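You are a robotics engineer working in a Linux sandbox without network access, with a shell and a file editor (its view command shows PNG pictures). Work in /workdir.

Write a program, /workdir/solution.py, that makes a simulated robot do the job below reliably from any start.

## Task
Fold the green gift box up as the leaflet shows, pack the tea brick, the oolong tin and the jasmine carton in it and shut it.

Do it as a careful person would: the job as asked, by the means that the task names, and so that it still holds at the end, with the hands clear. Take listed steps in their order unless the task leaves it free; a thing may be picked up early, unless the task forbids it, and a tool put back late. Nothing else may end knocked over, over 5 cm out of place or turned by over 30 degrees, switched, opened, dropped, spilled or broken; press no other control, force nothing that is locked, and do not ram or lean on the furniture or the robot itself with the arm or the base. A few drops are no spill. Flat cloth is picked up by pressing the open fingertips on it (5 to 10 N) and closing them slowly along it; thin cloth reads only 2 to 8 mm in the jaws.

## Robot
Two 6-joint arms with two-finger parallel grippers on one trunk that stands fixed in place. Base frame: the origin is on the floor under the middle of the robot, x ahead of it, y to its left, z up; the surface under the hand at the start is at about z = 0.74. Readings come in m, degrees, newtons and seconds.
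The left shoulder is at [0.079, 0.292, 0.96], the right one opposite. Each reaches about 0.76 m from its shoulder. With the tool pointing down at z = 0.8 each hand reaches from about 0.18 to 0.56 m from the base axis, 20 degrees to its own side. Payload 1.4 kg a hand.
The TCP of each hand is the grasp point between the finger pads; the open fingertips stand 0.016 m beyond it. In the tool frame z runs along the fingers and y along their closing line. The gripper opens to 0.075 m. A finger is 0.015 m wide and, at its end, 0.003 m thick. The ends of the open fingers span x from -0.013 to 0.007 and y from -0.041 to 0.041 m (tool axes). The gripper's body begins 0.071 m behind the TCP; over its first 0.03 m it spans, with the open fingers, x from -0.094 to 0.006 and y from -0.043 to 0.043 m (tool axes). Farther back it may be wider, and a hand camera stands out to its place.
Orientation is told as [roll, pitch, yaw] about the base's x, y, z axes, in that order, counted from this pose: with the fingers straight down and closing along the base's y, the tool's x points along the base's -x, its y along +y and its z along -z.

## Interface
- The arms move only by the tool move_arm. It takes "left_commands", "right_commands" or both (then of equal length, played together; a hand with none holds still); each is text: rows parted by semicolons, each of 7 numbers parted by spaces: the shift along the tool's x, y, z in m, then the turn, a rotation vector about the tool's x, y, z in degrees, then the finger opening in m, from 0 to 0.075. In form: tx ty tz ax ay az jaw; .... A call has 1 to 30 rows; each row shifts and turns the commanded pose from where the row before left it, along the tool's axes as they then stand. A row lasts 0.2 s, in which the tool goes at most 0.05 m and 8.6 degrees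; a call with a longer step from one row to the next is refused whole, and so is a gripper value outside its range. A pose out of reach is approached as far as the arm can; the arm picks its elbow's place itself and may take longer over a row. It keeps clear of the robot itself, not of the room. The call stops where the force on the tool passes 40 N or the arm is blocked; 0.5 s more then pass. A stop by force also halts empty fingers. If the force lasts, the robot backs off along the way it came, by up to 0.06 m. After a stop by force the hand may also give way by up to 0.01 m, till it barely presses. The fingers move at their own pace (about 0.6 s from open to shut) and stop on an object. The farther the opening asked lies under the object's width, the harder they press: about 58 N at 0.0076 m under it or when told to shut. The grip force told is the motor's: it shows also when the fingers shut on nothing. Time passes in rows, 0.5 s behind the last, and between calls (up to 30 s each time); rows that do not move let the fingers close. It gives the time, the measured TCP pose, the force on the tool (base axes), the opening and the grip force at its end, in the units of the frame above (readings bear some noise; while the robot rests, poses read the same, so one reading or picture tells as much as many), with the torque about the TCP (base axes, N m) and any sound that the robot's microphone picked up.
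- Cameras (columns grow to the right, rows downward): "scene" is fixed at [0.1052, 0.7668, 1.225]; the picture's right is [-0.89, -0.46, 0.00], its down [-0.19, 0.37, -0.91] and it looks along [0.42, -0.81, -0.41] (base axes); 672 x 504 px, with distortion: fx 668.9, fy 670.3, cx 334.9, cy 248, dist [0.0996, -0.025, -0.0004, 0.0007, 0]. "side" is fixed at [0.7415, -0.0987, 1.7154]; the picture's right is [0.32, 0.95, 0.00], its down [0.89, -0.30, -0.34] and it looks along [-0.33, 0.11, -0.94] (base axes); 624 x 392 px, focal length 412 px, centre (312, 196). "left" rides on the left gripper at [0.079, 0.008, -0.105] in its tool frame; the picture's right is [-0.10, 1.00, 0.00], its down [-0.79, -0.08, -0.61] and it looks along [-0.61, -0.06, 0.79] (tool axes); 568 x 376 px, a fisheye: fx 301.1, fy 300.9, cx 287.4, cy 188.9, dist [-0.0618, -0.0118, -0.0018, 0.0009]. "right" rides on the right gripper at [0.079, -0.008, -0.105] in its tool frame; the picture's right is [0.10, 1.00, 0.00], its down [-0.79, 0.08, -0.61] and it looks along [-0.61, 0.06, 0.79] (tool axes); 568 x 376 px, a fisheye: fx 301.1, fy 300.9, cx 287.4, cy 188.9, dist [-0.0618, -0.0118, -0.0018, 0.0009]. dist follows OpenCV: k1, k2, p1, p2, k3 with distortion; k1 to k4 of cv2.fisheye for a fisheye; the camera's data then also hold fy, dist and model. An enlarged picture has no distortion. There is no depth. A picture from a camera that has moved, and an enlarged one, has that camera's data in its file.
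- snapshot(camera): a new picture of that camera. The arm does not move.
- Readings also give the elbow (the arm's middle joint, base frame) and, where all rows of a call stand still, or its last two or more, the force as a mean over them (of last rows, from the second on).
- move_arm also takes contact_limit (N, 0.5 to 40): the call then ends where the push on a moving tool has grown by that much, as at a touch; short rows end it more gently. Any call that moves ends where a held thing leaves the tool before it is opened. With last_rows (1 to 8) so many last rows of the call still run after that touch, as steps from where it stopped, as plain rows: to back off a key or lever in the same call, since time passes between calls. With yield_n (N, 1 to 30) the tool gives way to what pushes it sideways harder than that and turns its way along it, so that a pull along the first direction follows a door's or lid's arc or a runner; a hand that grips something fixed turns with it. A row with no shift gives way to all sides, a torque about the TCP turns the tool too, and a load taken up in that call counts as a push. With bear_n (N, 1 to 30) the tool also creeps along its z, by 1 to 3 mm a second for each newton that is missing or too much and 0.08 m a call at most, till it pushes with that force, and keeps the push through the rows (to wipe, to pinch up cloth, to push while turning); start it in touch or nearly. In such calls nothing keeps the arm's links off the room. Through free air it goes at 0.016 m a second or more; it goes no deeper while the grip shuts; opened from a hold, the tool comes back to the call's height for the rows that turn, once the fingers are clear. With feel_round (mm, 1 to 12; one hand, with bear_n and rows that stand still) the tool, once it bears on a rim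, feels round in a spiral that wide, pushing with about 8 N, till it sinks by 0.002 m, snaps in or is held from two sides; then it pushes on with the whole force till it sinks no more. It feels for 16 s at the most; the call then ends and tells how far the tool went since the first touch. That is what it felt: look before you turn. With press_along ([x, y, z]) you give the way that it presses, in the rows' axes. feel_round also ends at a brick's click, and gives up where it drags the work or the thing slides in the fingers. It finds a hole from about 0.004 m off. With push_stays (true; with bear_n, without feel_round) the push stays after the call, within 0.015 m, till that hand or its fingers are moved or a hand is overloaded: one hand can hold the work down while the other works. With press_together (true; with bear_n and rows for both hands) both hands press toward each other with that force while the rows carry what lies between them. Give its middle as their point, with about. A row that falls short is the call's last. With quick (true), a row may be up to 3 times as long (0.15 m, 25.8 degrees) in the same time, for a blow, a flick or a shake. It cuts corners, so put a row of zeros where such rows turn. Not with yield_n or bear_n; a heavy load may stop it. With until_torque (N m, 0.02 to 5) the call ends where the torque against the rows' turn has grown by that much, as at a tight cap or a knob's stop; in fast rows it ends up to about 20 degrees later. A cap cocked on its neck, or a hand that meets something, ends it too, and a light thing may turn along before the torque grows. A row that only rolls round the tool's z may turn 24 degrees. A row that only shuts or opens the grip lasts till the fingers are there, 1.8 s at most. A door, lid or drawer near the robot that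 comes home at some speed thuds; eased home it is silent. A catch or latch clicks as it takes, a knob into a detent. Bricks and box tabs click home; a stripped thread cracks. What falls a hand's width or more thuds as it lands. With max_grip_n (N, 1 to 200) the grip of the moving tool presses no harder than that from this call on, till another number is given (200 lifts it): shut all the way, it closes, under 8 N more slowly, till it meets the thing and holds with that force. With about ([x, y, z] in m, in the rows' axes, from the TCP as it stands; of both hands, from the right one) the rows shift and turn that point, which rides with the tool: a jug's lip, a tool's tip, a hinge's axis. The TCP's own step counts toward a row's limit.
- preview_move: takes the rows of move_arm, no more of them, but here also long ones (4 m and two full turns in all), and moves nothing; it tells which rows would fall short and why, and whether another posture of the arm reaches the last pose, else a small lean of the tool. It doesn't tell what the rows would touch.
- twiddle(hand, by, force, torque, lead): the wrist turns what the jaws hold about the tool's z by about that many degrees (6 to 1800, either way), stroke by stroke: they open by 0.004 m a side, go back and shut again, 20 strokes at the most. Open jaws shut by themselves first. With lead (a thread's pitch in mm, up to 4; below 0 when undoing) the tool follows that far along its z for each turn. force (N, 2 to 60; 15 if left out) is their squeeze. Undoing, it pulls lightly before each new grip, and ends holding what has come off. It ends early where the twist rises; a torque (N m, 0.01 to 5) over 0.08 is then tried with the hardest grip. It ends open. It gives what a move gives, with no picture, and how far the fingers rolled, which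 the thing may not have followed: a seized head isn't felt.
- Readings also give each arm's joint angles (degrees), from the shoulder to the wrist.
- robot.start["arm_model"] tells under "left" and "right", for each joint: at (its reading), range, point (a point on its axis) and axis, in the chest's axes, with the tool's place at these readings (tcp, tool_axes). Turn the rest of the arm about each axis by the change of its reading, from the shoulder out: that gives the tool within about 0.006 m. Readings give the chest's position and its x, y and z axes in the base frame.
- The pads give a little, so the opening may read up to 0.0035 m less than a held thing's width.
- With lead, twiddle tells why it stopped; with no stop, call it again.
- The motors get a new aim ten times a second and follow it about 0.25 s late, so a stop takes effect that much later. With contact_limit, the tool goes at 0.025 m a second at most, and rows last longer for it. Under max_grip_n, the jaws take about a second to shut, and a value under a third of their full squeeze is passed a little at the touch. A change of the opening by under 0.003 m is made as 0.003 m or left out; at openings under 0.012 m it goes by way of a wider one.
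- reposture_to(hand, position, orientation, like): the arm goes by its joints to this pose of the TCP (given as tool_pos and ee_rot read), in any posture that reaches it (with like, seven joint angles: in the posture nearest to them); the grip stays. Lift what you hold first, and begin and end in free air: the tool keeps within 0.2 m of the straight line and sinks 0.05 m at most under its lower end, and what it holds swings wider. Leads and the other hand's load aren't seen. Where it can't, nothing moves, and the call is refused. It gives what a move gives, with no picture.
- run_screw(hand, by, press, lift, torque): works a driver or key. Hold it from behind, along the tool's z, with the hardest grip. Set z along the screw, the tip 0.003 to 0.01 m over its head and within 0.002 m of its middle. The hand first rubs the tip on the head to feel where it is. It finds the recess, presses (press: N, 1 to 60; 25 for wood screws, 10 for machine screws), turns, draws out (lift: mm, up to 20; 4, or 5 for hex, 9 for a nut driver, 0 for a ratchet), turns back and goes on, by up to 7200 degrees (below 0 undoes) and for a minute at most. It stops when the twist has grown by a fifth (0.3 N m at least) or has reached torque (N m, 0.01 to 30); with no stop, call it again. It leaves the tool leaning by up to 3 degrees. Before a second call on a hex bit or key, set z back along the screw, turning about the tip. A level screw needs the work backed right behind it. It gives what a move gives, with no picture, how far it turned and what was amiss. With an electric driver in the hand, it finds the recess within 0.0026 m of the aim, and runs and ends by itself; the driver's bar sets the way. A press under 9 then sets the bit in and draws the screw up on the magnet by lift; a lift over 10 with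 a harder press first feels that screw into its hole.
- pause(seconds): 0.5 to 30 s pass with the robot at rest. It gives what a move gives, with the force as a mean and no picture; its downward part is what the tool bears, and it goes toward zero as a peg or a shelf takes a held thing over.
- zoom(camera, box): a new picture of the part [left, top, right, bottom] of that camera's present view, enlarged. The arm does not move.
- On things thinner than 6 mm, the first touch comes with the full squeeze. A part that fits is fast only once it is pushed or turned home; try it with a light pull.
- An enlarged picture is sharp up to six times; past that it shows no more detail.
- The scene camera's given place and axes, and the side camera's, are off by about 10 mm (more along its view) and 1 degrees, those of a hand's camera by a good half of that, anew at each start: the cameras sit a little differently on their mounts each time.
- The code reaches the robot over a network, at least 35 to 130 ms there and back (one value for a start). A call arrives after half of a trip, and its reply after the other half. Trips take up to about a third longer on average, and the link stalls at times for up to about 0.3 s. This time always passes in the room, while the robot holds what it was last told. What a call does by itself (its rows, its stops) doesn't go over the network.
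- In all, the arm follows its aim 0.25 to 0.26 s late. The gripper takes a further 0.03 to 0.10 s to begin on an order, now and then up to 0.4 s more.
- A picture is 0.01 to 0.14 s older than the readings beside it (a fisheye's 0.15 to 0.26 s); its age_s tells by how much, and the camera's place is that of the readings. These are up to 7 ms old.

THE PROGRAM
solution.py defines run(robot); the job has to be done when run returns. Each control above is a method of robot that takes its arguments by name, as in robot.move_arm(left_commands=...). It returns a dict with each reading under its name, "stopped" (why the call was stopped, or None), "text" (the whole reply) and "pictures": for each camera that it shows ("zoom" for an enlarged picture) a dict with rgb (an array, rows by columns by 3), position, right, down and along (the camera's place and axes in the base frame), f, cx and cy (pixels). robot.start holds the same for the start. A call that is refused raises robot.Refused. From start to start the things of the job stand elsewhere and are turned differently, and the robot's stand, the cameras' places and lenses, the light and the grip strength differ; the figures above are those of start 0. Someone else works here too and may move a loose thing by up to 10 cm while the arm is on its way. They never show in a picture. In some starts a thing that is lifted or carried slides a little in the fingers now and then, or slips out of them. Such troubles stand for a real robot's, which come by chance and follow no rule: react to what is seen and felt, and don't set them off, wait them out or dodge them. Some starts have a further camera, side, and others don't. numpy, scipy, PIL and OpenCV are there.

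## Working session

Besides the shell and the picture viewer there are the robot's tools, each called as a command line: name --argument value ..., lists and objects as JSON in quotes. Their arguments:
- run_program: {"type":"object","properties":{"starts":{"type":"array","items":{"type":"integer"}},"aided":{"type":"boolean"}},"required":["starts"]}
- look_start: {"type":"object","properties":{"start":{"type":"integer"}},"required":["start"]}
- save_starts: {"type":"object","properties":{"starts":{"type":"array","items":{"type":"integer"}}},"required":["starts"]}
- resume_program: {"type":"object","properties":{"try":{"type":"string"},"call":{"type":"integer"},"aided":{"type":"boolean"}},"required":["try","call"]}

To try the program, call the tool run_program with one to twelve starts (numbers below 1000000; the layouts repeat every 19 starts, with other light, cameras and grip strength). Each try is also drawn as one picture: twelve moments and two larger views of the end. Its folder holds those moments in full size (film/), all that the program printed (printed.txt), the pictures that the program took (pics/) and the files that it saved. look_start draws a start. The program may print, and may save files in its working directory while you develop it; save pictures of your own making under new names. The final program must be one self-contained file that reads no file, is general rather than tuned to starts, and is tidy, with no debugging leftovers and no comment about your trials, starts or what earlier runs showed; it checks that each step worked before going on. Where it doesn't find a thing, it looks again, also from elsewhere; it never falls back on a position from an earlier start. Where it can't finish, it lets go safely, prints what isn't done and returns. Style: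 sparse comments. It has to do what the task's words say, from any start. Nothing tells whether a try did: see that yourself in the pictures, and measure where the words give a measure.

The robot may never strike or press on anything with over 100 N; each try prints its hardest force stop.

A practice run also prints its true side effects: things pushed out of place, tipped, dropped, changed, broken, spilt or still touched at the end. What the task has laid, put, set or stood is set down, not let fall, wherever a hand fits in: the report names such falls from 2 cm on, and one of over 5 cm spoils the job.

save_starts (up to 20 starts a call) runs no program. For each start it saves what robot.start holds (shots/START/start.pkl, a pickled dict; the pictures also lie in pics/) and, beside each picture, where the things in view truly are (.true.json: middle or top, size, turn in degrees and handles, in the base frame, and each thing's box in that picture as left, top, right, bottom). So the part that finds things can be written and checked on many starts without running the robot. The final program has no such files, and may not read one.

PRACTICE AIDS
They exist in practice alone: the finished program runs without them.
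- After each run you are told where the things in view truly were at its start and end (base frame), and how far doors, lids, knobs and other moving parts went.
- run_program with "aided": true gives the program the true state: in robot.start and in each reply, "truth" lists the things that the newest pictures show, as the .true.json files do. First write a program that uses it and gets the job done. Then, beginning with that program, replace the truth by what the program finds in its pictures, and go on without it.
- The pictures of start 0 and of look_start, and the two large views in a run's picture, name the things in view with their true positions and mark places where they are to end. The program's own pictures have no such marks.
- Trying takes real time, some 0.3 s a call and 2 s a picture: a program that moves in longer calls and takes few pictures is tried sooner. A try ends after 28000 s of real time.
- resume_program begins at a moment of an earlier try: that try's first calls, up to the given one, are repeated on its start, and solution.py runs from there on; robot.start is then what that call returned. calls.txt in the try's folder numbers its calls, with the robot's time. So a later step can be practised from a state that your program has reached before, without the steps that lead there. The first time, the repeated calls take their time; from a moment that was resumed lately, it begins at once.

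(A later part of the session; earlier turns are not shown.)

```bash
cd /workdir/dev; cat s80_pack.py s85_lid.py
```

```text
class Packer(Folder):
    def grip(self, item, pitch, lift=0., jaw=None, press=0.):
        """The fingers on the long sides of an item, the wrist drawn back along it by pitch."""
        R = item[:3, :3] @ attitude((0, np.tan(np.radians(pitch)), -1), -Y)
        return Way(R, apply(item, (0, -0.008, 0.007 + lift)), -press * Z, jaw)

    def hover(self, item, pitch):
        """Above the item, where the hand's camera sees it whole."""
        return self.grip(item @ pose(p=(0, -0.05 * np.tan(np.radians(pitch)), 0)), pitch, 0.075, OPEN)

    def grips(self, name, pitches=(15, 30, 0, -20, 44), skews=(0, 15, -15, 30, -30)):
        """(ease, how the jaws are turned on the item, pitch), the plainest first. Skewed jaws square the item as they shut."""
        item = self.items[name]
        for skew in skews:
            for turn in (skew, skew + 180) if item[0, 1] > 0 else (skew + 180, skew):
                M = item @ pose(rot(Z, turn))
                for pitch in pitches:
                    yield self.ease(self.hand_for(name), self.grip(M, pitch), self.hover(M, pitch)), turn, pitch

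    def way_to(self, spot, name, ease, turn, pitch):
        """The grip with its ease over the whole way to the spot."""
        path = between(self.items[name] @ pose(rot(Z, turn)), spot)
        return min(ease, self.ease(self.hand_for(name), *[self.grip(M, pitch, 0.04) for M in path])), turn, pitch, spot

    def packing_grip(self, name):
        beside = flat_pose(0.365, np.copysign(0.19, self.items[name][1, 3]), -90)
        return first_good((self.way_to(beside, name, *grip) for grip in self.grips(name, [30], [0])), 0.7)[:3]

    def hand_for(self, name):
        return LEFT if self.items[name][1, 3] > 0 else RIGHT

    def approach(self, name, turn, pitch):
        """Hovers over the item until it is seen to lie right there; tells whether it is."""
        hand = self.hand_for(name)
        for _ in range(4):
            thought = self.items[name]
            self.travel({hand: self.hover(thought @ pose(rot(Z, turn)), pitch)})
            if not self.spot_item(hand, name):
                break
            if close_to(self.items[name], thought, 0.01, 10):
                return True
        return False

    def find_again(self, name):
        with suppress(Hitch):
            if self.approach(name, *first_good(self.grips(name), 0.7)[1:]):
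                return
        self.find_items([name])

    def release(self, hand, place, pitch, opening):
        self.carrying = False
        self.go({hand: self.grip(place, pitch, jaw=opening)}, hold=3, max_grip_n=200)
        self.go({hand: self.grip(place, pitch, 0.09)}, step=0.02)

    def carry(self, name, turn, pitch, deliver):
        """Takes an item and delivers it; after a hitch, an item that is still held goes back where it was."""
        hand = self.hand_for(name)
        if not self.approach(name, turn, pitch):
            return
        item, arm = self.items[name] @ pose(rot(Z, turn)), self.arms[hand]
        self.go({hand: [self.grip(item, pitch, 0.04, 0.072), self.grip(item, pitch)]}, step=0.02)
        self.settle(hand)
        self.jaws(hand, 0, max_grip_n=35)
        if not 0.033 < arm.width < (0.056 if turn % 180 else 0.044):
            return self.release(hand, item, pitch, OPEN)
        try:
            self.carrying = True
            deliver(hand, item)
        except Hitch:
            self.call('pause', seconds=1)
            self.carrying = arm.width > 0.03
            if not self.carrying:
                raise
            here = pose(item[:3, :3], (*arm.place()[:2], TABLE))
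            self.go({hand: Way(arm.pose[:3, :3], here[:3, 3] + 0.11 * Z)}, step=0.015)
            self.bring(hand, pitch, here, item, 0.1)

    def bring(self, hand, pitch, start, spot, lift):
        self.go({hand: [self.grip(M, pitch, lift) for M in between(start, spot)]})
        self.go({hand: self.grip(spot, pitch, press=2)}, step=0.012)
        self.release(hand, spot, pitch, 0.066)

    def shift(self, name, turn, pitch, spot):
        """Carries an item low over the table to the spot."""
        def deliver(hand, item):
            self.bring(hand, pitch, item, spot, 0.04)
            self.items[name] = spot

        self.carry(name, turn, pitch, deliver)

    def pack(self, name, lowered, slid):
        """Lowers an item into the box at x = lowered and slides it along the floor."""
        inside = lambda x, y=-0.003: self.box @ pose(p=(x, y, 0.003))

        def deliver(hand, item):
            arm = self.arms[hand]
            beside, over = inside(-0.19 * arm.side, -0.014), inside(lowered, -0.01)
            low = [self.grip(M, 30, lift) for M, lift in zip(between(item, beside), (0.025, 0.035, 0.045, 0.07, 0.098))]
            self.go({hand: low + [self.grip(M, 30, 0.098) for M in between(beside, over)[1:]]})
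            self.go({hand: self.grip(inside(lowered), 30, 0.075)}, step=0.012)
            self.settle(hand)
            self.go({hand: self.grip(inside(lowered), 30, 0.003)}, step=0.012)
            if arm.place()[2] > self.box[2, 3] + 0.024:
                raise Hitch('the item does not go down into the box')
            place = inside(slid, 0.006)
            self.go({hand: [self.grip(place, 30, 0.002), self.grip(place, 30, press=2)]}, step=0.008)
            self.release(hand, place, 30, 0.046)

        self.carry(name, *self.packing_grip(name)[1:], deliver)


def first_good(options, enough):
    """The first option whose leading score is enough, or else the best."""
    tried = []
    for option in options:
        if option[0] > enough:
            return option
        tried.append(option)
    return max(tried, key=lambda option: option[0])


def between(start, end, count=5):
    turn = wrap(yaw_of(end) - yaw_of(start))
    return [pose(rot(Z, yaw_of(start) + u * turn), (start + u * (end - start))[:3, 3]) for u in np.linspace(0, 1, count)]


class Closer(Packer):
    def tuck_grip(self, side, lid, tuck, radius, jaw=0., press=0.):
        """The hand on this side astride the tuck, pressing along the lid."""
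        fold, outward = Crease(self.box, 'tuck', {**self.angles, 'lid': lid}), self.box[:3, 0] * side
        R = attitude(-outward * 0.5 - fold.ray(tuck), outward)
        return Way(R, fold.point(tuck, radius) + outward * (0.015 + tuck * 1.5e-4), -press * fold.out, jaw)

    def fold_wing(self, side, end):
        """One hand holds the lid upright from above; a fingertip of the other swings the wing round past its place."""
        hand, other = (RIGHT, LEFT)[::side]
        lid, upright, rest = self.angles['lid'], 87 - self.angles['back'], self.angles['wing', side]
        crease = Crease(self.box, ('wing', side), {**self.angles, 'lid': upright})
        holder = lambda lid, radius=-0.01, jaw=0., press=0.: self.tuck_grip(-side, lid, 0, radius, jaw, press)

        def way(angle, gap=0., aside=0.):
            along = rot(Z, side * np.interp(angle, (0, 70, 160), (6, 0, -22))) @ (-side, 0, -np.interp(angle, (0, 90), (0.5, 0.36)))
            R = self.aim(along, rot(along, side * np.interp(angle, (0, 160), (10, -15))) @ -Z)
            p = crease.point(angle, 0.038, 0.014, np.interp(angle, (0, 70, 130, 160), (0.008, 0.002, 0.003, 0.005)) + gap)
            return Way(R, p + self.box[:3, 0] * side * aside, jaw=0)

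        self.travel({other: holder(lid, 0.062, 0.05)})
        self.go({other: holder(lid, jaw=0.05)})
        self.settle(other)
        self.jaws(other, 0)
        self.go({other: [holder(upright), holder(upright, press=12)]}, step=0.008)
        self.travel({hand: way(rest, 0.015, 0.05)})
        self.go({hand: way(rest, 0.015)})
        self.go({hand: [way(a) for a in np.linspace(rest, 120, 7)]}, step=0.012)
        reached = self.sweep(hand, crease, 120, end, way)
        self.call('pause', seconds=7)
        self.go({hand: [way(a) for a in np.linspace(reached, 80, 5)] + [way(80, aside=0.07)]}, step=0.015)
        self.go({other: [holder(upright)] + [holder(upright, jaw=0.04)] * 3 + [holder(upright, 0.062, 0.04)]}, step=0.02)
        self.park(other)

    def follow(self, hand, ways):
        """Goes from waypoint to waypoint, pushing harder by what the hand lags; tells how many it has passed."""
        arm, plane, force = self.arms[hand], self.box[:3, 1:3], np.zeros(3)
        for count, way in enumerate(ways):
            way.force = force
            self.go({hand: way}, step=0.012)
            levers, lag = arm.levers(way.at) @ plane, (apply(way.pose, way.at) - arm.place(way.at)) @ plane
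            if np.linalg.norm(lag) > 0.02:
                return count
            force = force + 0.6 * plane @ np.linalg.solve(levers.T @ (levers / STIFFNESS[:, None]), lag)
            force *= min(1, 9 / np.linalg.norm(force))
        return len(ways)

    def pin_wall(self):
        """The left hand pins the box by its front left corner; returns the ways that let go."""
        def way(x, lift, press=0.):
            return Way(self.aim((0.8, 0, -1), -Y), self.at(x, -0.04, 0.063 + lift), -press * Z, 0)

        x = -0.086
        for _ in range(3):
            self.travel({LEFT: way(x, 0.05)})
            self.go({LEFT: way(x, 0.005)})
            self.settle(LEFT)
            self.settle(LEFT)
            self.go({LEFT: [way(x, 0, 3), way(x, 0, 18)]}, step=0.008)
            across, _, height = apply(inv(self.box), self.arms[LEFT].place())
            if height > 0.052:
                return {LEFT: [way(x, 0), way(-0.1, 0.015), way(-0.2, 0.06)]}
            self.withdraw()
            x += 0.003 * np.sign(x - across)
        raise Hitch('the box cannot be pinned')

    def bend_tuck(self, end):
        """The right hand takes the tuck by its faces and bends it forward while the lid leans back."""
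        lid, tuck = self.angles['lid'], self.angles['tuck']
        way = lambda lid, tuck, radius=0.026, jaw=0.: self.tuck_grip(1, lid, tuck, radius, jaw)
        self.travel({RIGHT: way(lid, tuck, 0.075, 0.045)})
        self.go({RIGHT: way(lid, tuck, jaw=0.045)})
        self.settle(RIGHT)
        self.jaws(RIGHT, 0)
        self.go({RIGHT: [way(*a) for a in np.linspace((lid, tuck), (-8, 70), 6)]}, step=0.012, turn=5)
        self.follow(RIGHT, [way(*a) for a in np.linspace((-20, 92), (72 - end, end), 4)])
        self.call('pause', seconds=6)
        self.go({RIGHT: [way(*a) for a in np.linspace((72 - end, end), (-12, 70), 5)]}, step=0.015)
        self.go({RIGHT: [way(-12, 70, radius, 0.035) for radius in (0.026, 0.026, 0.08)]}, step=0.02)

    def lead_tuck(self):
        """The right hand, astride the fold, leads the tuck down behind the front wall."""
        def astride(lid, tuck, gap=0., slack=0.):
            fold = Crease(self.box, 'tuck', {**self.angles, 'lid': lid})
            tool = -lid * 0.47
            R = attitude(-0.7 * self.box[:3, 0] - fold.ray(tool), self.box[:3, 0])
            p = fold.point(tuck, 0.035 - lid * 6e-5, 0, 0.002)
            jaw = ((p - fold.origin) @ fold.up + 0.002) / np.cos(np.radians(tool)) + slack
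            return Way(R, p + 0.02 * self.box[:3, 0] - gap * R[:, 2], jaw=jaw, at=finger(R, fold.up, jaw) + 0.006 * X)

        def on_top(lid, tool, jaw, press):
            fold = Crease(self.box, 'tuck', {**self.angles, 'lid': lid})
            R = attitude(-0.7 * self.box[:3, 0] - fold.ray(tool), self.box[:3, 0])
            p = fold.point(180, 0.031) - 0.002 * fold.up + 0.02 * self.box[:3, 0]
            return Way(R, p, press * fold.up, jaw, finger(R, -fold.up, jaw) + 0.006 * X)

        lid, tuck = self.angles['lid'], self.angles['tuck']
        self.travel({RIGHT: astride(lid, tuck, 0.045, 0.02)})
        self.go({RIGHT: astride(lid, tuck, 0.005, 0.012)})
        self.settle(RIGHT)
        path = [*np.linspace((lid, tuck, 0, 0.012), (lid + 7, 110, 0, 0.012), 4)[1:], (max(lid, 8), 114, 0, 0.003)]
        path += [(a, 114) for a in (20, 30, 40, 48, 53, 53, 60, 66, 70) if a > lid]
        passed = self.follow(RIGHT, [astride(*a) for a in path])
        if passed < len(path):
            self.go({RIGHT: [astride(*a) for a in path[:passed][::-1]] + [astride(lid, tuck, 0.045, 0.02)]}, step=0.015)
            return
        self.go({RIGHT: [on_top(71, -40, 0.034, 3), on_top(73, -60, 0.034, 3)] + [on_top(74, -62, jaw, 3) for jaw in (0.043, 0.052, 0.06)]},
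                step=0.008, turn=5)
        self.go({RIGHT: [on_top(82, -70, 0.06, 4), on_top(90, -80, 0.06, 6), on_top(90, -80, 0.06, 14)]}, step=0.008)
        self.call('pause', seconds=10)
        self.go({RIGHT: [on_top(90, -80, 0.06, 0), on_top(50, -80, 0.06, 0)]}, step=0.012)

    def press_lid(self):
        def way(lid, gap=0., force=0.):
            return Way(self.aim((-0.5, 0.15, -1), X), self.crease('lid').point(lid, 0.085, 0, 0.002 + gap), -force * Z, 0)

        self.travel({RIGHT: way(65, 0.04)})
        self.go({RIGHT: [way(70), way(80, force=4), way(90, force=6), way(90, force=14)]}, step=0.008)
        self.call('pause', seconds=10)
        self.go({RIGHT: [way(90), way(90, 0.06)]}, step=0.012)
```

```bash
cd /workdir/dev; cat s90_task.py x10.py mk.sh tr.sh ed.py
```

```text
GRIPS = 16, 12, 22
ITEMS = {'tea brick': (-0.03, -0.03), 'oolong tin': (0.03, -0.003), 'jasmine carton': (0.046, 0.044)}


class Task(Closer):
    def __init__(self, robot):
        super().__init__(robot)
        self.middle = 0.38

    def repeat(self, tries, what, done, attempt, check=None):
        """Attempts a step, and looks at the outcome, until it is done."""
        for count in range(tries):
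            if done():
                return
            try:
                attempt(count)
            except Hitch:
                self.withdraw()
            (check or self.look)()
        if not done():
            raise GiveUp(what)

    def survey(self):
        self.locate_blank()
        self.calibrate(3)
        self.middle = np.clip(apply(self.box, box_points({}))[:, 0].max() - 0.225, 0.355, 0.405)
        self.find_items(ITEMS)

    def room(self, spot, name):
        return min(np.linalg.norm((M - spot)[:2, 3]) for other, M in self.items.items() if other != name)

    def handy(self, name):
        return abs(self.items[name][1, 3]) > 0.2 and self.packing_grip(name)[0] > 0.7

    def stow(self, name):
        """Sets the item down beside the work, out of the hands' way and ready to be picked up."""
        x, y, _ = self.items[name][:3, 3]
        row = 0.41 if y > 0 else -0.455
        spots = [flat_pose(far, row + np.sign(row) * out, -90) for far in np.arange(0.37, 0.52, 0.02) for out in (0, 0.03, 0.06, -0.12)]
        spots.sort(key=lambda M: abs(M[1, 3] - row) + 0.2 * abs(M[0, 3] - x) - 10 * min(self.room(M, name), 0.1))
        grips = sorted(self.grips(name), key=lambda grip: -min(grip[0], 0.7))[:4]
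        self.shift(name, *first_good((self.way_to(spot, name, *grip) for spot in spots for grip in grips), min(grips[0][0] - 0.01, 0.35))[1:])

    def clear_table(self):
        for name in sorted(ITEMS, key=lambda name: -abs(self.items[name][1, 3])):
            self.repeat(6, f'the {name} could not be set aside',
                        lambda: not -0.43 < self.items[name][1, 3] < 0.385 and self.handy(name),
                        lambda _: self.stow(name), lambda: self.find_again(name))

    def place_blank(self):
        """Slides the blank sideways on, so that each hand faces one of the long walls."""
        goal = flat_pose(self.middle, 0, 180)
        slide = lambda *within: self.repeat(14, 'the blank could not be slid into place', lambda: close_to(self.box, goal, *within),
                                            lambda _: self.slide_blank(goal), self.locate_blank)
        self.locate_blank()
        slide(0.02, 7)
        self.calibrate(7)
        slide(0.03, 10)
        self.take_sights()
        self.look()

    def raise_long_walls(self):
        a = self.angles

        def back(count):
            if a['back'] < 42 and self.tuck_height() < (0.0095 if count < 6 else 0.007):
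                self.expect({'tuck': a['tuck'] + 6})
                self.pinch(RIGHT, 'tuck', 0.0508, 25 if count else 18, GRIPS[count % 3])
            else:
                self.expect({'back': 57 if a['back'] < 42 else 85})
                self.fold_back_wall(162)

        def front(count):
            if a['front'] < 20:
                self.expect({'front': a['front'] + 8})
                self.pinch(LEFT, 'front', 0.0575, 30 if count else 18, GRIPS[count % 3], 15 if count else 0, 0.02)
            else:
                self.expect({'front': 88})
                self.fold_front_wall(155 if a['front'] < 45 else 162)

        self.repeat(14, 'the back wall is not up', lambda: a['back'] > 72, back)
        self.repeat(14, 'the front wall is not up', lambda: a['front'] > 72, front)

    def square_box(self):
        goal = flat_pose(0.365, 0, -90, self.box[2, 3])
        self.repeat(4, 'the box could not be turned to the robot', lambda: close_to(self.box, goal, 0.016, 6), lambda _: self.turn_box(goal))

    def fold_ears(self, side):
        out = lambda: [name for name in (('back ear', side), ('front ear', side)) if self.angles[name] < 72]

        def fold(count):
            self.square_box()
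            self.expect(dict.fromkeys(out(), 87))
            let_go = self.hold_base(-side)
            for ear in out():
                self.fold_ear(ear, 155 + 3 * count)
            self.go(let_go)

        self.repeat(4, 'an ear is not folded in', lambda: not out(), fold)

    def roll_wall(self, side):
        a = self.angles
        rolled = {('outer', side): 90, ('top', side): 84, ('inner', side): 96, ('front ear', side): 90, ('back ear', side): 90}
        standing = lambda: a['outer', side] > 80 and a['top', side] + a['inner', side] > 160

        def roll(_):
            self.square_box()
            self.expect({**rolled, 'front': 90, 'back': 90})
            self.press_wall(side) if standing() else self.roll(side)
            if self.clicks >= 2:
                self.fix(rolled)

        self.repeat(6, 'a side wall is not locked', lambda: standing() and ('top', side) not in self.loose, roll)

    def packed(self, name):
        return (np.abs(apply(inv(self.box), self.items[name][:3, 3])[:2]) < (0.075, 0.04)).all()

    def pack_item(self, name):
        def put(_):
            self.square_box()
            self.pack(name, *ITEMS[name]) if self.handy(name) else self.stow(name)

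        def check():
            self.look()
            if not (any(self.note_item(name, view, self.at(0, 0, 0.003), 0.07) for view in self.close_views) and self.packed(name)):
                self.find_again(name)

        self.fix({'front': 90, 'back': 90})
        self.repeat(7, f'the {name} is not in the box', lambda: self.packed(name), put, check)

    def fold_in_wing(self, side):
        def fold(count):
            self.square_box()
            self.expect({('wing', side): 91})
            self.fold_wing(side, 158 + 4 * count)

        self.repeat(4, 'a wing of the lid is not folded', lambda: self.angles['wing', side] > 84, fold)
        self.fix({('wing', side): 91})

    def shut_lid(self):
        a = self.angles

        def shut(count):
            if a['lid'] < 8:
                self.square_box()
            bent = a['tuck'] > 56
            self.expect({'lid': 90, 'tuck': 90} if bent else {'lid': -13, 'tuck': 65})
            if a['lid'] > 58 and a['tuck'] > 85:
                return self.press_lid()
            let_go = self.pin_wall()
            self.lead_tuck() if bent else self.bend_tuck(120 + 4 * count)
            self.go(let_go)

        self.repeat(7, 'the lid is not shut', lambda: a['lid'] > 87, shut)

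    def steps(self):
        sides = {RIGHT: 1, LEFT: -1}.items()
        return ([('find the blank and the teas', self.survey), ('set the teas aside', self.clear_table),
                 ('slide the blank into place', self.place_blank), ('raise the long walls', self.raise_long_walls)]
                + [(f'fold in the {word} ears', partial(self.fold_ears, side)) for word, side in sides]
                + [(f'roll and lock the {word} wall', partial(self.roll_wall, side)) for word, side in sides]
                + [(f'pack the {name}', partial(self.pack_item, name)) for name in ITEMS]
                + [(f'fold the {word} wing', partial(self.fold_in_wing, side)) for word, side in sides]
                + [('shut the lid', self.shut_lid)])

    def perform(self, step):
        """Every step first sees what is left to do, so it can be begun anew after a hitch."""
        try:
            step()
        except Hitch:
            self.withdraw()
            step()

    def let_go(self):
        """Lowers a held item till it rests, opens the hands and takes them away."""
        for hand, arm in self.arms.items():
            if self.carrying and 0.03 < arm.width < 0.06:
                with suppress(Hitch):
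                    self.go({hand: Way(arm.pose[:3, :3], np.r_[arm.place()[:2], TABLE + 0.007])}, step=0.008, contact_limit=12)
                self.jaws(hand, arm.width + 0.015, hold=3)
        self.carrying = False
        self.withdraw()
        self.park()


def run(robot):
    task = Task(robot)
    steps = task.steps()
    for count, (_, step) in enumerate(steps):
        try:
            task.perform(step)
        except Exception as trouble:
            with suppress(Hitch):
                task.let_go()
            print(f'Stopped: {trouble}. Not done:', ', '.join(what for what, _ in steps[count:]))
            return
    print('The box is folded, packed and shut.')
def main(b):
    for i,(what,step) in enumerate(b.steps()):
        if i>=FROM: b.perform(step)
    print('DONE',b.n,'cpu %.0f'%time.process_time());items(b)
FROM=0  # 0 survey 1 clear 2 place 3 walls 4-5 ears 6-7 rolls 8-10 pack 11-12 wings 13 lid
#!/bin/bash
# mk.sh FILE [RUN CALL]
cd /workdir/dev; cat s[0-9]*_*.py dbg.py xlib.py $1 > ../solution.py
if [ -n "$2" ]; then python3 - $2 $3 >> ../solution.py <<'P'
import sys,glob,pickle,base64,zlib
L=pickle.load(open(glob.glob("/workdir/runs/"+sys.argv[1]+"*")[0]+'/log.pkl','rb'));n=int(sys.argv[2])
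e=[x for x in L['log'] if x['n']==n][0];r={}
for x in L['log']:
    if x['n']<=n: r.update(x['reply'])
r['truth']=list({t['name']:t for x in L['log'] if x['n']<=n for t in x['reply'].get('truth') or []}.values())
print('RESUME=pickle.loads(__import__("zlib").decompress(__import__("base64").b64decode(%r)))'%base64.b64encode(zlib.compress(pickle.dumps(dict(e=e,reply=r,model=L['model'])))).decode())
P
fi
python3 -c "import ast;ast.parse(open('../solution.py').read())"
#!/bin/bash
# tr.sh RUNNAME [from to]; angles are shown only when they change
d=$(ls -d /workdir/runs/$1* | sort | tail -1); python3 - $d/trace.txt ${2:-0} ${3:-99999} <<'Q'
import sys,re
last={};box=''
for l in open(sys.argv[1]):
    if '|' not in l: continue
    a,b=l.rstrip().split('|');n=int(a.split()[0][1:]);ch=[]
    for k,v in re.findall(r'(\w+)=(-?\d+)',b):
        if abs(last.get(k,0)-int(v))>1: ch.append(k+'='+v);last[k]=int(v)
    m=re.search(r'BOX.*? t\d+',b);bx=m.group(0) if m and m.group(0)!=box else '';box=m.group(0) if m else box
    if int(sys.argv[2])<=n<=int(sys.argv[3]) and (' park' not in a or ch or bx): print(re.sub(r'fold_|_wall','',a).replace('-0 ','0 ')+'|',bx,*ch)
Q
def sub(f,a,b,n=1):
    import glob
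    f=glob.glob('/workdir/dev/'+f+'*.py')[0];s=open(f).read();assert s.count(a)>=1,(f,a);open(f,'w').write(s.replace(a,b,n))
def between(f,a,b,new):
    "replace from the start of a up to (not including) b"
    import glob
    f=glob.glob('/workdir/dev/'+f+'*.py')[0];s=open(f).read();i=s.index(a);j=s.index(b,i+1) if b else len(s);open(f,'w').write(s[:i]+new+s[j:])
```

```bash
cd /workdir/dev; cat s37_items.py s40_rig.py s20_box.py; cat t64.py t51.py
```

```text
ITEM_HEIGHT = 0.021
ITEM_FACE = np.array([(0.02, 0.035), (-0.02, 0.035), (-0.02, -0.035), (0.02, -0.035)])
TILES = [np.array([x, y, TABLE]) for x in (0.25, 0.45, 0.65) for y in np.arange(-0.52, 0.5, 0.2)]


def stand_out(rgb, name):
    """A map in which this item is bright and its dot and the table are dark, in light or shade."""
    r, g, b = np.log(rgb + 5).transpose(2, 0, 1)
    if name == 'oolong tin':
        return np.clip(r - g, 0.4, 1.2)
    if name == 'jasmine carton':
        return np.clip(g - b - np.maximum(r - g - 0.4, 0) - 2 * np.maximum(g - r, 0), 0.5, 1.3)
    return np.minimum(r, b + 0.25) - 2 * np.clip(g - b - 0.45, 0, 0.3) - np.clip(r - g - 0.55, 0, 0.5)


def slopes(image):
    smooth = cv2.GaussianBlur(image, (0, 0), 1.)
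    return np.dstack([cv2.Sobel(smooth, -1, 1, 0), cv2.Sobel(smooth, -1, 0, 1)]) / 8


def match_item(view, name, middle, reach, sides, cell=0.003, yaws=range(0, 360, 6)):
    """How well the item's outline, colour and dot match the view, up to 1, at their best place within reach of the middle."""
    half = int(0.06 / cell)
    steps = np.arange(-half - int(reach / cell), half + int(reach / cell) + 1) * cell
    uv = view.project(np.stack(np.meshgrid(steps, steps, [ITEM_HEIGHT]), -1)[:, :, 0] + middle)
    shade, free = stand_out(sample(view.rgb, uv, 0), name), cv2.erode(sample(view.free, uv, 0), None)
    around = cv2.blur(shade * free, (2 * half,) * 2) / (cv2.blur(free, (2 * half,) * 2) + 1e-3)
    edges = slopes(shade)
    seen = np.dstack([edges / np.sqrt((edges ** 2).sum(2, keepdims=True) + 0.002), np.clip((shade - around) / 0.3, -1, 1)]) * free[..., None]
    sight, best = view.camera[:3, 3] - middle, (-1, None)
    foot = sight[:2] * min(ITEM_HEIGHT / sight[2], 0.03 / np.linalg.norm(sight[:2])) * sides
    pixels = lambda P: np.round((P / cell + half) * 16).astype(np.int32)
    for yaw in yaws:
        R, (solid, dot) = rot(Z, yaw)[:2, :2], np.zeros((2, 2 * half + 1, 2 * half + 1), np.float32)
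        face = (ITEM_FACE - np.sign(ITEM_FACE) * cell / 2) @ R.T
        cv2.fillConvexPoly(solid, cv2.convexHull(pixels(np.r_[face, face + foot])), 1, shift=4)
        cv2.circle(dot, pixels(R @ (0, 0.017)).tolist(), int((0.009 / cell - 0.3) * 16), 1, -1, shift=4)
        outline = sum(share * edge / np.linalg.norm(edge, axis=2).sum() for share, edge in ((0.55, slopes(solid)), (-0.2, slopes(dot))))
        template = np.dstack([outline, 0.25 * (solid - dot) / (solid - dot).sum()])
        _, merit, _, (i, j) = cv2.minMaxLoc(cv2.matchTemplate(seen, template, cv2.TM_CCORR))
        if merit > best[0]:
            best = merit, flat_pose(middle[0] + steps[i + half], middle[1] + steps[j + half], yaw, middle[2])
    return best


STIFFNESS = np.array([80., 80., 80., 10., 10., 10.])
TIP = np.array([0, 0, 0.016])
CAMERA = np.array([0.079, 0, -0.105])
OPEN = 0.075
FINGER_BALLS = np.array([(0, 2, 10, 8), (-8, 3, -4, 16), (-28, 5, -14, 16), (-50, 8, -28, 18), (-10, 8, -32, 20), (-78, 10, -42, 20)]) / 1000
HAND_BALLS = np.array([(x, y, -68, 26) for x in (-14, -44, -76) for y in (-22, 22)]
                      + [(-44, 0, -110, 36), (-44, 0, -165, 60), (30, 0, -118, 12), (55, 0, -118, 12), (87, 0, -116, 21)]) / 1000


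class Way:
    """A waypoint: the tool's point `at` is at p with the attitude R and pushes with `force`."""

    def __init__(self, R, p, force=(0, 0, 0), jaw=None, at=TIP):
        self.at, self.force, self.jaw = np.asarray(at, float), np.asarray(force, float), jaw
        self.pose = pose(R, p - R @ self.at)


class Arm:
    def __init__(self, name, start):
        self.name, self.side = name, 1 if name == LEFT else -1
        self.chain = Chain(start['arm_model'][name], np.array(start['chest position']))
        self.offset, self.mount = np.zeros(6), np.zeros(6)
        self.read(start)
        self.goal, self.target, self.jaw, self.lost = self.q, self.q, self.width, False

    def read(self, reply):
        get = lambda key: np.array(reply[f'{self.name}_{key}'])
        R = Rotation.from_euler('xyz', get('ee_rot'), degrees=True).as_matrix() @ DOWN
        self.q = self.chain.ik(pose(R, get('tool_pos')), np.radians(get('joint angles')[Chain.MOVING]))[0]
        self.width = float(get('grip_width'))

    @property
    def pose(self):
        return self.chain.fk(self.q + self.offset)

    def place(self, at=TIP):
        return apply(self.pose, at)

    def solve(self, M, seed=None):
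        """Joint readings for the true tool pose M, leaning a little at a joint's end; None if it is out of reach."""
        limits = self.chain.limits + self.offset[:, None] + (0.035, -0.035)
        q = self.chain.ik(M, (self.target if seed is None else seed) + self.offset, limits)[0]
        q, metres, radians = self.chain.ik(M, q, limits, 0.02)
        return q - self.offset if metres < 1e-3 and radians < 0.25 else None

    def lead(self, q, force, at):
        """How far the soft joints must be told beyond q to push with this force."""
        M, J, _ = self.chain.full(q)
        return J.T @ np.r_[force, np.cross(M[:3, :3] @ at, force)] / STIFFNESS

    def commands(self, rows):
        """The text for move_arm that leads from the first of these (joints, jaw) through the rest."""
        poses = [self.chain.fk(q) for q, _ in rows]
        steps = [untwist(inv(a) @ b) for a, b in zip(poses, poses[1:])]
        return ';'.join(' '.join(f'{v:.6f}' for v in (*d[:3], *np.degrees(d[3:]), np.clip(jaw, 0, OPEN)))
                        for d, (_, jaw) in zip(steps, rows[1:]))

    def spheres(self, q):
        """Middles and radii of balls that enclose the hand and the forearm."""
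        M, _, joints = self.chain.full(q + self.offset)
        balls = np.r_[HAND_BALLS, FINGER_BALLS + (0, self.jaw / 2, 0, 0), FINGER_BALLS * (1, -1, 1, 1) - (0, self.jaw / 2, 0, 0)]
        forearm = np.linspace(joints[3], joints[2], 6)
        return np.r_[apply(M, balls[:, :3]), forearm], np.r_[balls[:, 3], np.full(6, 0.045)]

    def levers(self, at):
        M, J, _ = self.chain.full(self.q)
        return J[:3].T + np.cross(J[3:].T, M[:3, :3] @ at)

    def give(self, direction, at):
        """How far the point `at` gives way for each newton along this direction."""
        return ((self.levers(at) @ direction) ** 2 / STIFFNESS).sum()

    def push(self, at=TIP):
        """The force with which the point `at` pushes, from how far the joints trail their command."""
        weight = 1 / np.array([.5, .5, .5, .08, .08, .08])
        return np.linalg.lstsq(self.levers(at) * weight[:, None], STIFFNESS * (self.goal - self.q) * weight, rcond=None)[0]


class Rig:
    """Moves both soft arms by their joints."""

    def __init__(self, robot):
        self.robot = robot
        self.arms = {name: Arm(name, robot.start) for name in (LEFT, RIGHT)}
        self.clicks, self.carrying, self.swaying = 0, False, False

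    def call(self, control, **args):
        try:
            reply = getattr(self.robot, control)(**args)
        except self.robot.Refused as refusal:
            raise Hitch(f'{control} was refused: {refusal}') from refusal
        if 'left_tool_pos' in reply:
            for arm in self.arms.values():
                arm.read(reply)
        self.clicks += reply['text'].count('click')
        self.swaying = control == 'move_arm'
        return reply

    def go(self, ways, **options):
        """ways: for each hand a Way or a list of them; the lists are played side by side."""
        paths = {}
        for hand, way in ways.items():
            arm, paths[hand] = self.arms[hand], []
            q, jaw = arm.target, arm.jaw
            for w in way if isinstance(way, list) else [way]:
                q, jaw = arm.solve(w.pose, q), jaw if w.jaw is None else w.jaw
                if q is None:
                    raise Hitch(f'the {hand} hand cannot reach a pose that it needs')
                paths[hand].append((q + arm.lead(q, w.force, w.at), jaw))
            arm.target = q
        if not self.play(paths, **options):
            raise Hitch('a move was stopped')

    def play(self, paths, step=0.03, turn=7., hold=0, **options):
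        """Plays lists of (joints, jaw); tells whether the arms were told all of it."""
        rows = {hand: [(self.arms[hand].goal, self.arms[hand].jaw)] for hand in paths}
        for i in range(max(map(len, paths.values()))):
            ends, count = {hand: path[min(i, len(path) - 1)] for hand, path in paths.items()}, 1
            for hand, (q, _) in ends.items():
                along = [self.arms[hand].chain.fk(x) for x in np.linspace(rows[hand][-1][0], q, 7)]
                for a, b in zip(along, along[1:]):
                    d = untwist(inv(a) @ b) * 6
                    count = max(count, np.linalg.norm(d[:3]) / step, np.degrees(np.linalg.norm(d[3:])) / turn)
            for hand, (q, jaw) in ends.items():
                rows[hand] += [(x, jaw) for x in np.linspace(rows[hand][-1][0], q, int(np.ceil(count)) + 1)[1:]]
        for hand in rows:
            rows[hand] += rows[hand][-1:] * hold
        for first in range(0, len(rows[hand]) - 1, 30):
            parts = {hand: rows[hand][first:first + 31] for hand in rows}
            reply = self.call('move_arm', **{f'{hand}_commands': self.arms[hand].commands(part) for hand, part in parts.items()}, **options)
            for hand, part in parts.items():
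                self.arms[hand].goal, self.arms[hand].jaw = part[-1]
            if 'left the tool' in (reply['stopped'] or '') and not self.carrying:
                row = first + int(re.search(r'row (\d+)', reply['stopped'])[1])
                rest = {hand: rows[hand][row:] if hand in rows else [(arm.goal, arm.jaw)] for hand, arm in self.arms.items()}
                for arm in self.arms.values():
                    arm.goal = arm.q
                return self.play(rest, step=step, turn=turn, **options)
            short = [hand for hand in self.arms if reply['stopped'] or f'{hand} hand out of reach' in reply['text']]
            for hand in short:
                arm = self.arms[hand]
                arm.goal, arm.target, arm.lost = arm.q, arm.q, True
            if short:
                return False
        return True

    def jaws(self, hand, opening, **options):
        return self.play({hand: [(self.arms[hand].goal, opening)]}, **options)

    def settle(self, *hands):
        """Takes up what friction has left between free hands and their targets."""
        arms = [self.arms[hand] for hand in hands]
        return self.play({a.name: [(a.goal + np.clip(a.target - a.q, -0.015, 0.015), a.jaw)] for a in arms})


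# Box frame: origin on the table under the middle of the base, x to the right, y toward the lid.
HALF = 0.0015


def card_panels():
    """name: (parent, point on the crease, crease axis, outline on the flat blank)."""
    def across_x(half):
        return half + [(-x, y) for x, y in half[::-1]]

    def across_y(half):
        return half + [(x, -y) for x, y in half[::-1]]

    front = [(90, -54), (90, -111.5), (10.7, -111.5), (9.3, -106.2), (5.3, -102.2), (0.1, -100.8)]
    tuck = [(77, 216.2), (77, 247), (75.5, 254.7), (71.1, 261.1), (64.7, 265.5), (57, 267)]
    ear = [(90, 57.3), (135.5, 57.3), (139.2, 61), (139.2, 93.5), (114.2, 107.8), (90, 109.3)]
    wing = [(82, 113.9), (90.4, 115.3), (97.8, 118.8), (105.5, 124.5), (114, 133.7), (122.2, 144.6),
            (130.3, 158.4), (130.3, 192), (82, 208.5)]
    cut = {'base': (None, (0, 0), X, across_x([(93, -54), (93, 54)])),
           'front': ('base', (0, -54), -X, across_x(front)),
           'back': ('base', (0, 54), X, across_x([(90, 54), (90, 112)])),
           'lid': ('back', (0, 112), X, across_x([(82, 112), (82, 216.2)])),
           'tuck': ('lid', (0, 216.2), X, across_x(tuck))}
    sides = {'front ear': ('front', 90, [(x, -y) for x, y in ear]),
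             'back ear': ('back', 90, ear),
             'outer': ('base', 93, across_y([(93, 54), (98, 55), (151.3, 55)])),
             'top': ('outer', 151.3, across_y([(151.3, 51.2), (158, 50.9)])),
             'inner': ('top', 158, across_y([(158, 50.9), (213, 48.2)])),
             'wing': ('lid', 82, wing)}
    for name, (parent, crease, outline) in sides.items():
        for side in (-1, 1):
            middle = side * crease, (outline[0][1] + outline[-1][1]) / 2
            cut[name, side] = (parent if parent in cut else (parent, side), middle, -side * Y,
                               [(side * x, y) for x, y in outline])
    panels = {}
    for name, (parent, crease, axis, outline) in cut.items():
        outline = np.array(outline, np.float32) / 1000
        if cv2.contourArea(outline, True) < 0:
            outline = outline[::-1].copy()
        panels[name] = (parent, np.r_[np.array(crease) / 1000, HALF], axis, outline)
    return panels


PANELS = card_panels()
NAMES = list(PANELS)
SLOTS = [np.array([(84, 16.7), (84, 39.5), (88.7, 39.5), (88.7, 16.7)])[::sx * sy] * (sx, sy) / 1000
         for sx in (1, -1) for sy in (1, -1)]
CENTROID = np.array([0, 0.055, 0])


def panel_frames(angles):
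    """For each panel, what takes its points from the flat blank to the box frame."""
    frames = {'base': np.eye(4)}
    for name, (parent, crease, axis, _) in PANELS.items():
        if parent:
            R = rot(axis, angles.get(name, 0.))
            frames[name] = frames[parent] @ pose(R, crease - R @ crease)
    return frames


def edge_samples(step=0.003):
    """Points along all outlines: their panel, the panel across the edge (-1 if cut), place, direction."""
    rows = []
    for i, name in enumerate(NAMES):
        for loop in [PANELS[name][3]] + (SLOTS if name == 'base' else []):
            for a, b in zip(loop, np.roll(loop, -1, 0)):
                count, d = int(round(np.linalg.norm(b - a) / step)), unit(b - a)
                for p in a + np.outer(np.arange(count) + 0.5, b - a) / max(count, 1):
                    beyond = float(p[0] + d[1] * 5e-4), float(p[1] - d[0] * 5e-4)
                    across = [j for j, other in enumerate(NAMES)
                              if j != i and cv2.pointPolygonTest(PANELS[other][3], beyond, False) > 0]
                    rows.append((i, (across + [-1])[0], *p, HALF, *d, 0))
    rows = np.array(rows)
    return rows[:, 0].astype(int), rows[:, 1].astype(int), rows[:, 2:5], rows[:, 5:8]


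EDGE_PANEL, EDGE_ACROSS, EDGE_POINT, EDGE_DIR = edge_samples()


def box_points(angles, step=0.008):
    """Points all over the panels, in the box frame."""
    frames, points = panel_frames(angles), []
    for name, (*_, outline) in PANELS.items():
        low, high = outline.min(0), outline.max(0)
        grid = np.stack(np.meshgrid(*[np.linspace(a, b, int((b - a) / step) + 2) for a, b in zip(low, high)]), -1).reshape(-1, 2)
        grid = grid[[cv2.pointPolygonTest(outline, (float(x), float(y)), True) > -0.003 for x, y in grid]]
        points.append(apply(frames[name], np.c_[grid, np.full(len(grid), HALF)]))
    return np.concatenate(points)


class Crease:
    """A crease in the base frame. Angles count from the unfolded panel, x along the crease."""

    def __init__(self, box, name, angles):
        parent, point, axis, _ = PANELS[name]
        frame = box @ panel_frames(angles)[parent]
        self.origin, self.up = apply(frame, point), frame[:3, 2]
        axis = frame[:3, :3] @ axis
        self.out, self.ahead = np.cross(self.up, axis), axis * np.sign(axis @ (1, 0, 1))

    def ray(self, angle):
        return np.cos(np.radians(angle)) * self.out + np.sin(np.radians(angle)) * self.up

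    def point(self, angle, radius, x=0., outside=0.):
        return self.origin + radius * self.ray(angle) - outside * self.ray(angle + 90) + x * self.ahead

    def angle(self, p):
        return (np.degrees(np.arctan2((p - self.origin) @ self.up, (p - self.origin) @ self.out)) + 90) % 360 - 90

    def radius(self, p):
        return np.linalg.norm(np.cross(p - self.origin, self.ahead))

    def astride(self, angle, pitch=0.):
        """Tool axes with a finger on either face of the panel, the wrist drawn toward the robot by pitch."""
        return attitude(self.ahead * np.tan(np.radians(pitch)) - self.ray(angle), -self.ahead)


from rep import *
def views(run,lo=0,hi=9999):
    L,S=shots(run);j=Watcher(Rb(L));last={}
    for e,f in S:
        if not lo-8<=e['n']<=hi: continue
        h=e['args']['camera'];j.sights=e['extra'].get('sights',{})
        for k,a in j.arms.items(): a.__dict__.update(e['arms'][k])
        j.call=lambda c,**a:dict(pictures={'zoom' if c=='zoom' else h:load(f)})
        if e['control']=='snapshot': v=last[h]=j.shoot(h)
        elif h in last: v=j.enlarge(h,last[h],np.array([[.4,0,.74]]))
        else: continue
        if e['n']>=lo: yield e,v
def colours(view,M):
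    face=np.array([(x,y,ITEM_HEIGHT) for x in(-.014,-.005,.005,.014) for y in (-.026,-.018,-.01,-.002,.004)]);dot=np.array([(x,.017+y,ITEM_HEIGHT) for x in (-.004,0,.004) for y in (-.004,0,.004)])
    o=[]
    for P in (face,dot):
        c=np.log(np.median(sample(view.rgb,view.project(apply(M,P))[None],0)[0],0)+5);o+=[c[0]-c[1],c[1]-c[2]]
    return o
def best(view,name,near,reach):
    score,found,sides=max(((*match_item(view,name,near,reach,s),s) for s in (0,1)),key=lambda m:m[0])
    return score,match_item(view,name,found[:3,3],0.006,sides,0.001,yaw_of(found)+np.arange(-6,7,1.5))[1]
def job(run):
    out=[]
    for e,v in views(run,29,100):
        for name in ITEMS:
            t=e['extra']['tr'].get(name)
            if t is None: continue
            p=np.r_[t['centre'][:2],TABLE];uv=v.project(p+[0,0,.02]);d=np.linalg.norm(p-v.camera[:3,3])
            if (uv>40).all() and (uv<(v.picture.w-40,v.picture.h-40)).all() and (e['control']=='zoom' or d<.27):
                s,M=best(v,name,p,.03)
                if s>.62: out.append((run,e['n'],name,s,np.linalg.norm(M[:2,3]-p[:2]),colours(v,M)))
    return out
if __name__=='__main__':
    ims=[]
    for n,p in ((65,(.756,-.15)),(104,(.188,-.298))):
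        for e,v in views('079_start42',n,n):
            s,M=best(v,'tea brick',np.r_[p,TABLE],.03);print(n,s,fm(colours(v,M),'%.2f'));im=np.clip(v.rgb[...,::-1],0,255).astype(np.uint8).copy()
            cv2.polylines(im,[v.project(apply(M,np.c_[ITEM_FACE,[.021]*4])).astype(np.int32)],True,(255,0,0));ims.append(im)
    mont(ims,2,.7,'/workdir/view/a.png')
    runs=[os.path.basename(d) for d in glob.glob('/workdir/runs/07[7-9]*')]
    with mp.Pool(2) as p: O=sum(p.map(job,runs,1),[])
    pickle.dump(O,open('col.pkl','wb'))
    for name in ITEMS:
        C=np.array([o[5] for o in O if o[2]==name]);print(name,len(C),'score',np.percentile([o[3] for o in O if o[2]==name],[0,5,50]));print(np.percentile(np.c_[C,C[:,2]-C[:,0]],[0,3,50,97,100],axis=0).round(2))
from off import *
import time
j=Task(type('R',(),dict(start=S8)))
for h,row in ((LEFT,.41),(RIGHT,-.455)):
    o=[]
    for x in np.arange(.33,.56,.02):
        j.items={'a':flat_pose(x,row,-90)};o.append(j.packing_grip('a')[0])
    print(h,fm(o,'%.2f'))
for i in range(19):
    T={}
    for f in glob.glob(f'/workdir/shots/{i}/pics/*.true.json'):
        x=json.load(open(f));x=x if isinstance(x,list) else x.get('things',x.get('truth'));T.update({t['name']:t for t in x})
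    j.items={n:flat_pose(*T[n]['centre'][:2],T[n]['yaw']) for n in ITEMS};o=[];t=time.time()
    def shift(name,turn,pitch,spot):
        e=j.way_to(spot,name,1,turn,pitch)[0];o.append('%s %d/%d>%s e%.2f'%(fm(j.items[name][:2,3]*100,'%.0f'),turn,pitch,fm(spot[:2,3]*100,'%.0f'),e));j.items[name]=spot
    j.shift=shift
    for name in sorted(ITEMS, key=lambda name: -abs(j.items[name][1, 3])):
        if not -0.43 < j.items[name][1, 3] < 0.385 and j.handy(name): o.append(fm(j.items[name][:2,3]*100,'%.0f')+' stays')
        else: j.stow(name)
    print(i,' | '.join(o),'%.1fs'%(time.time()-t))
```

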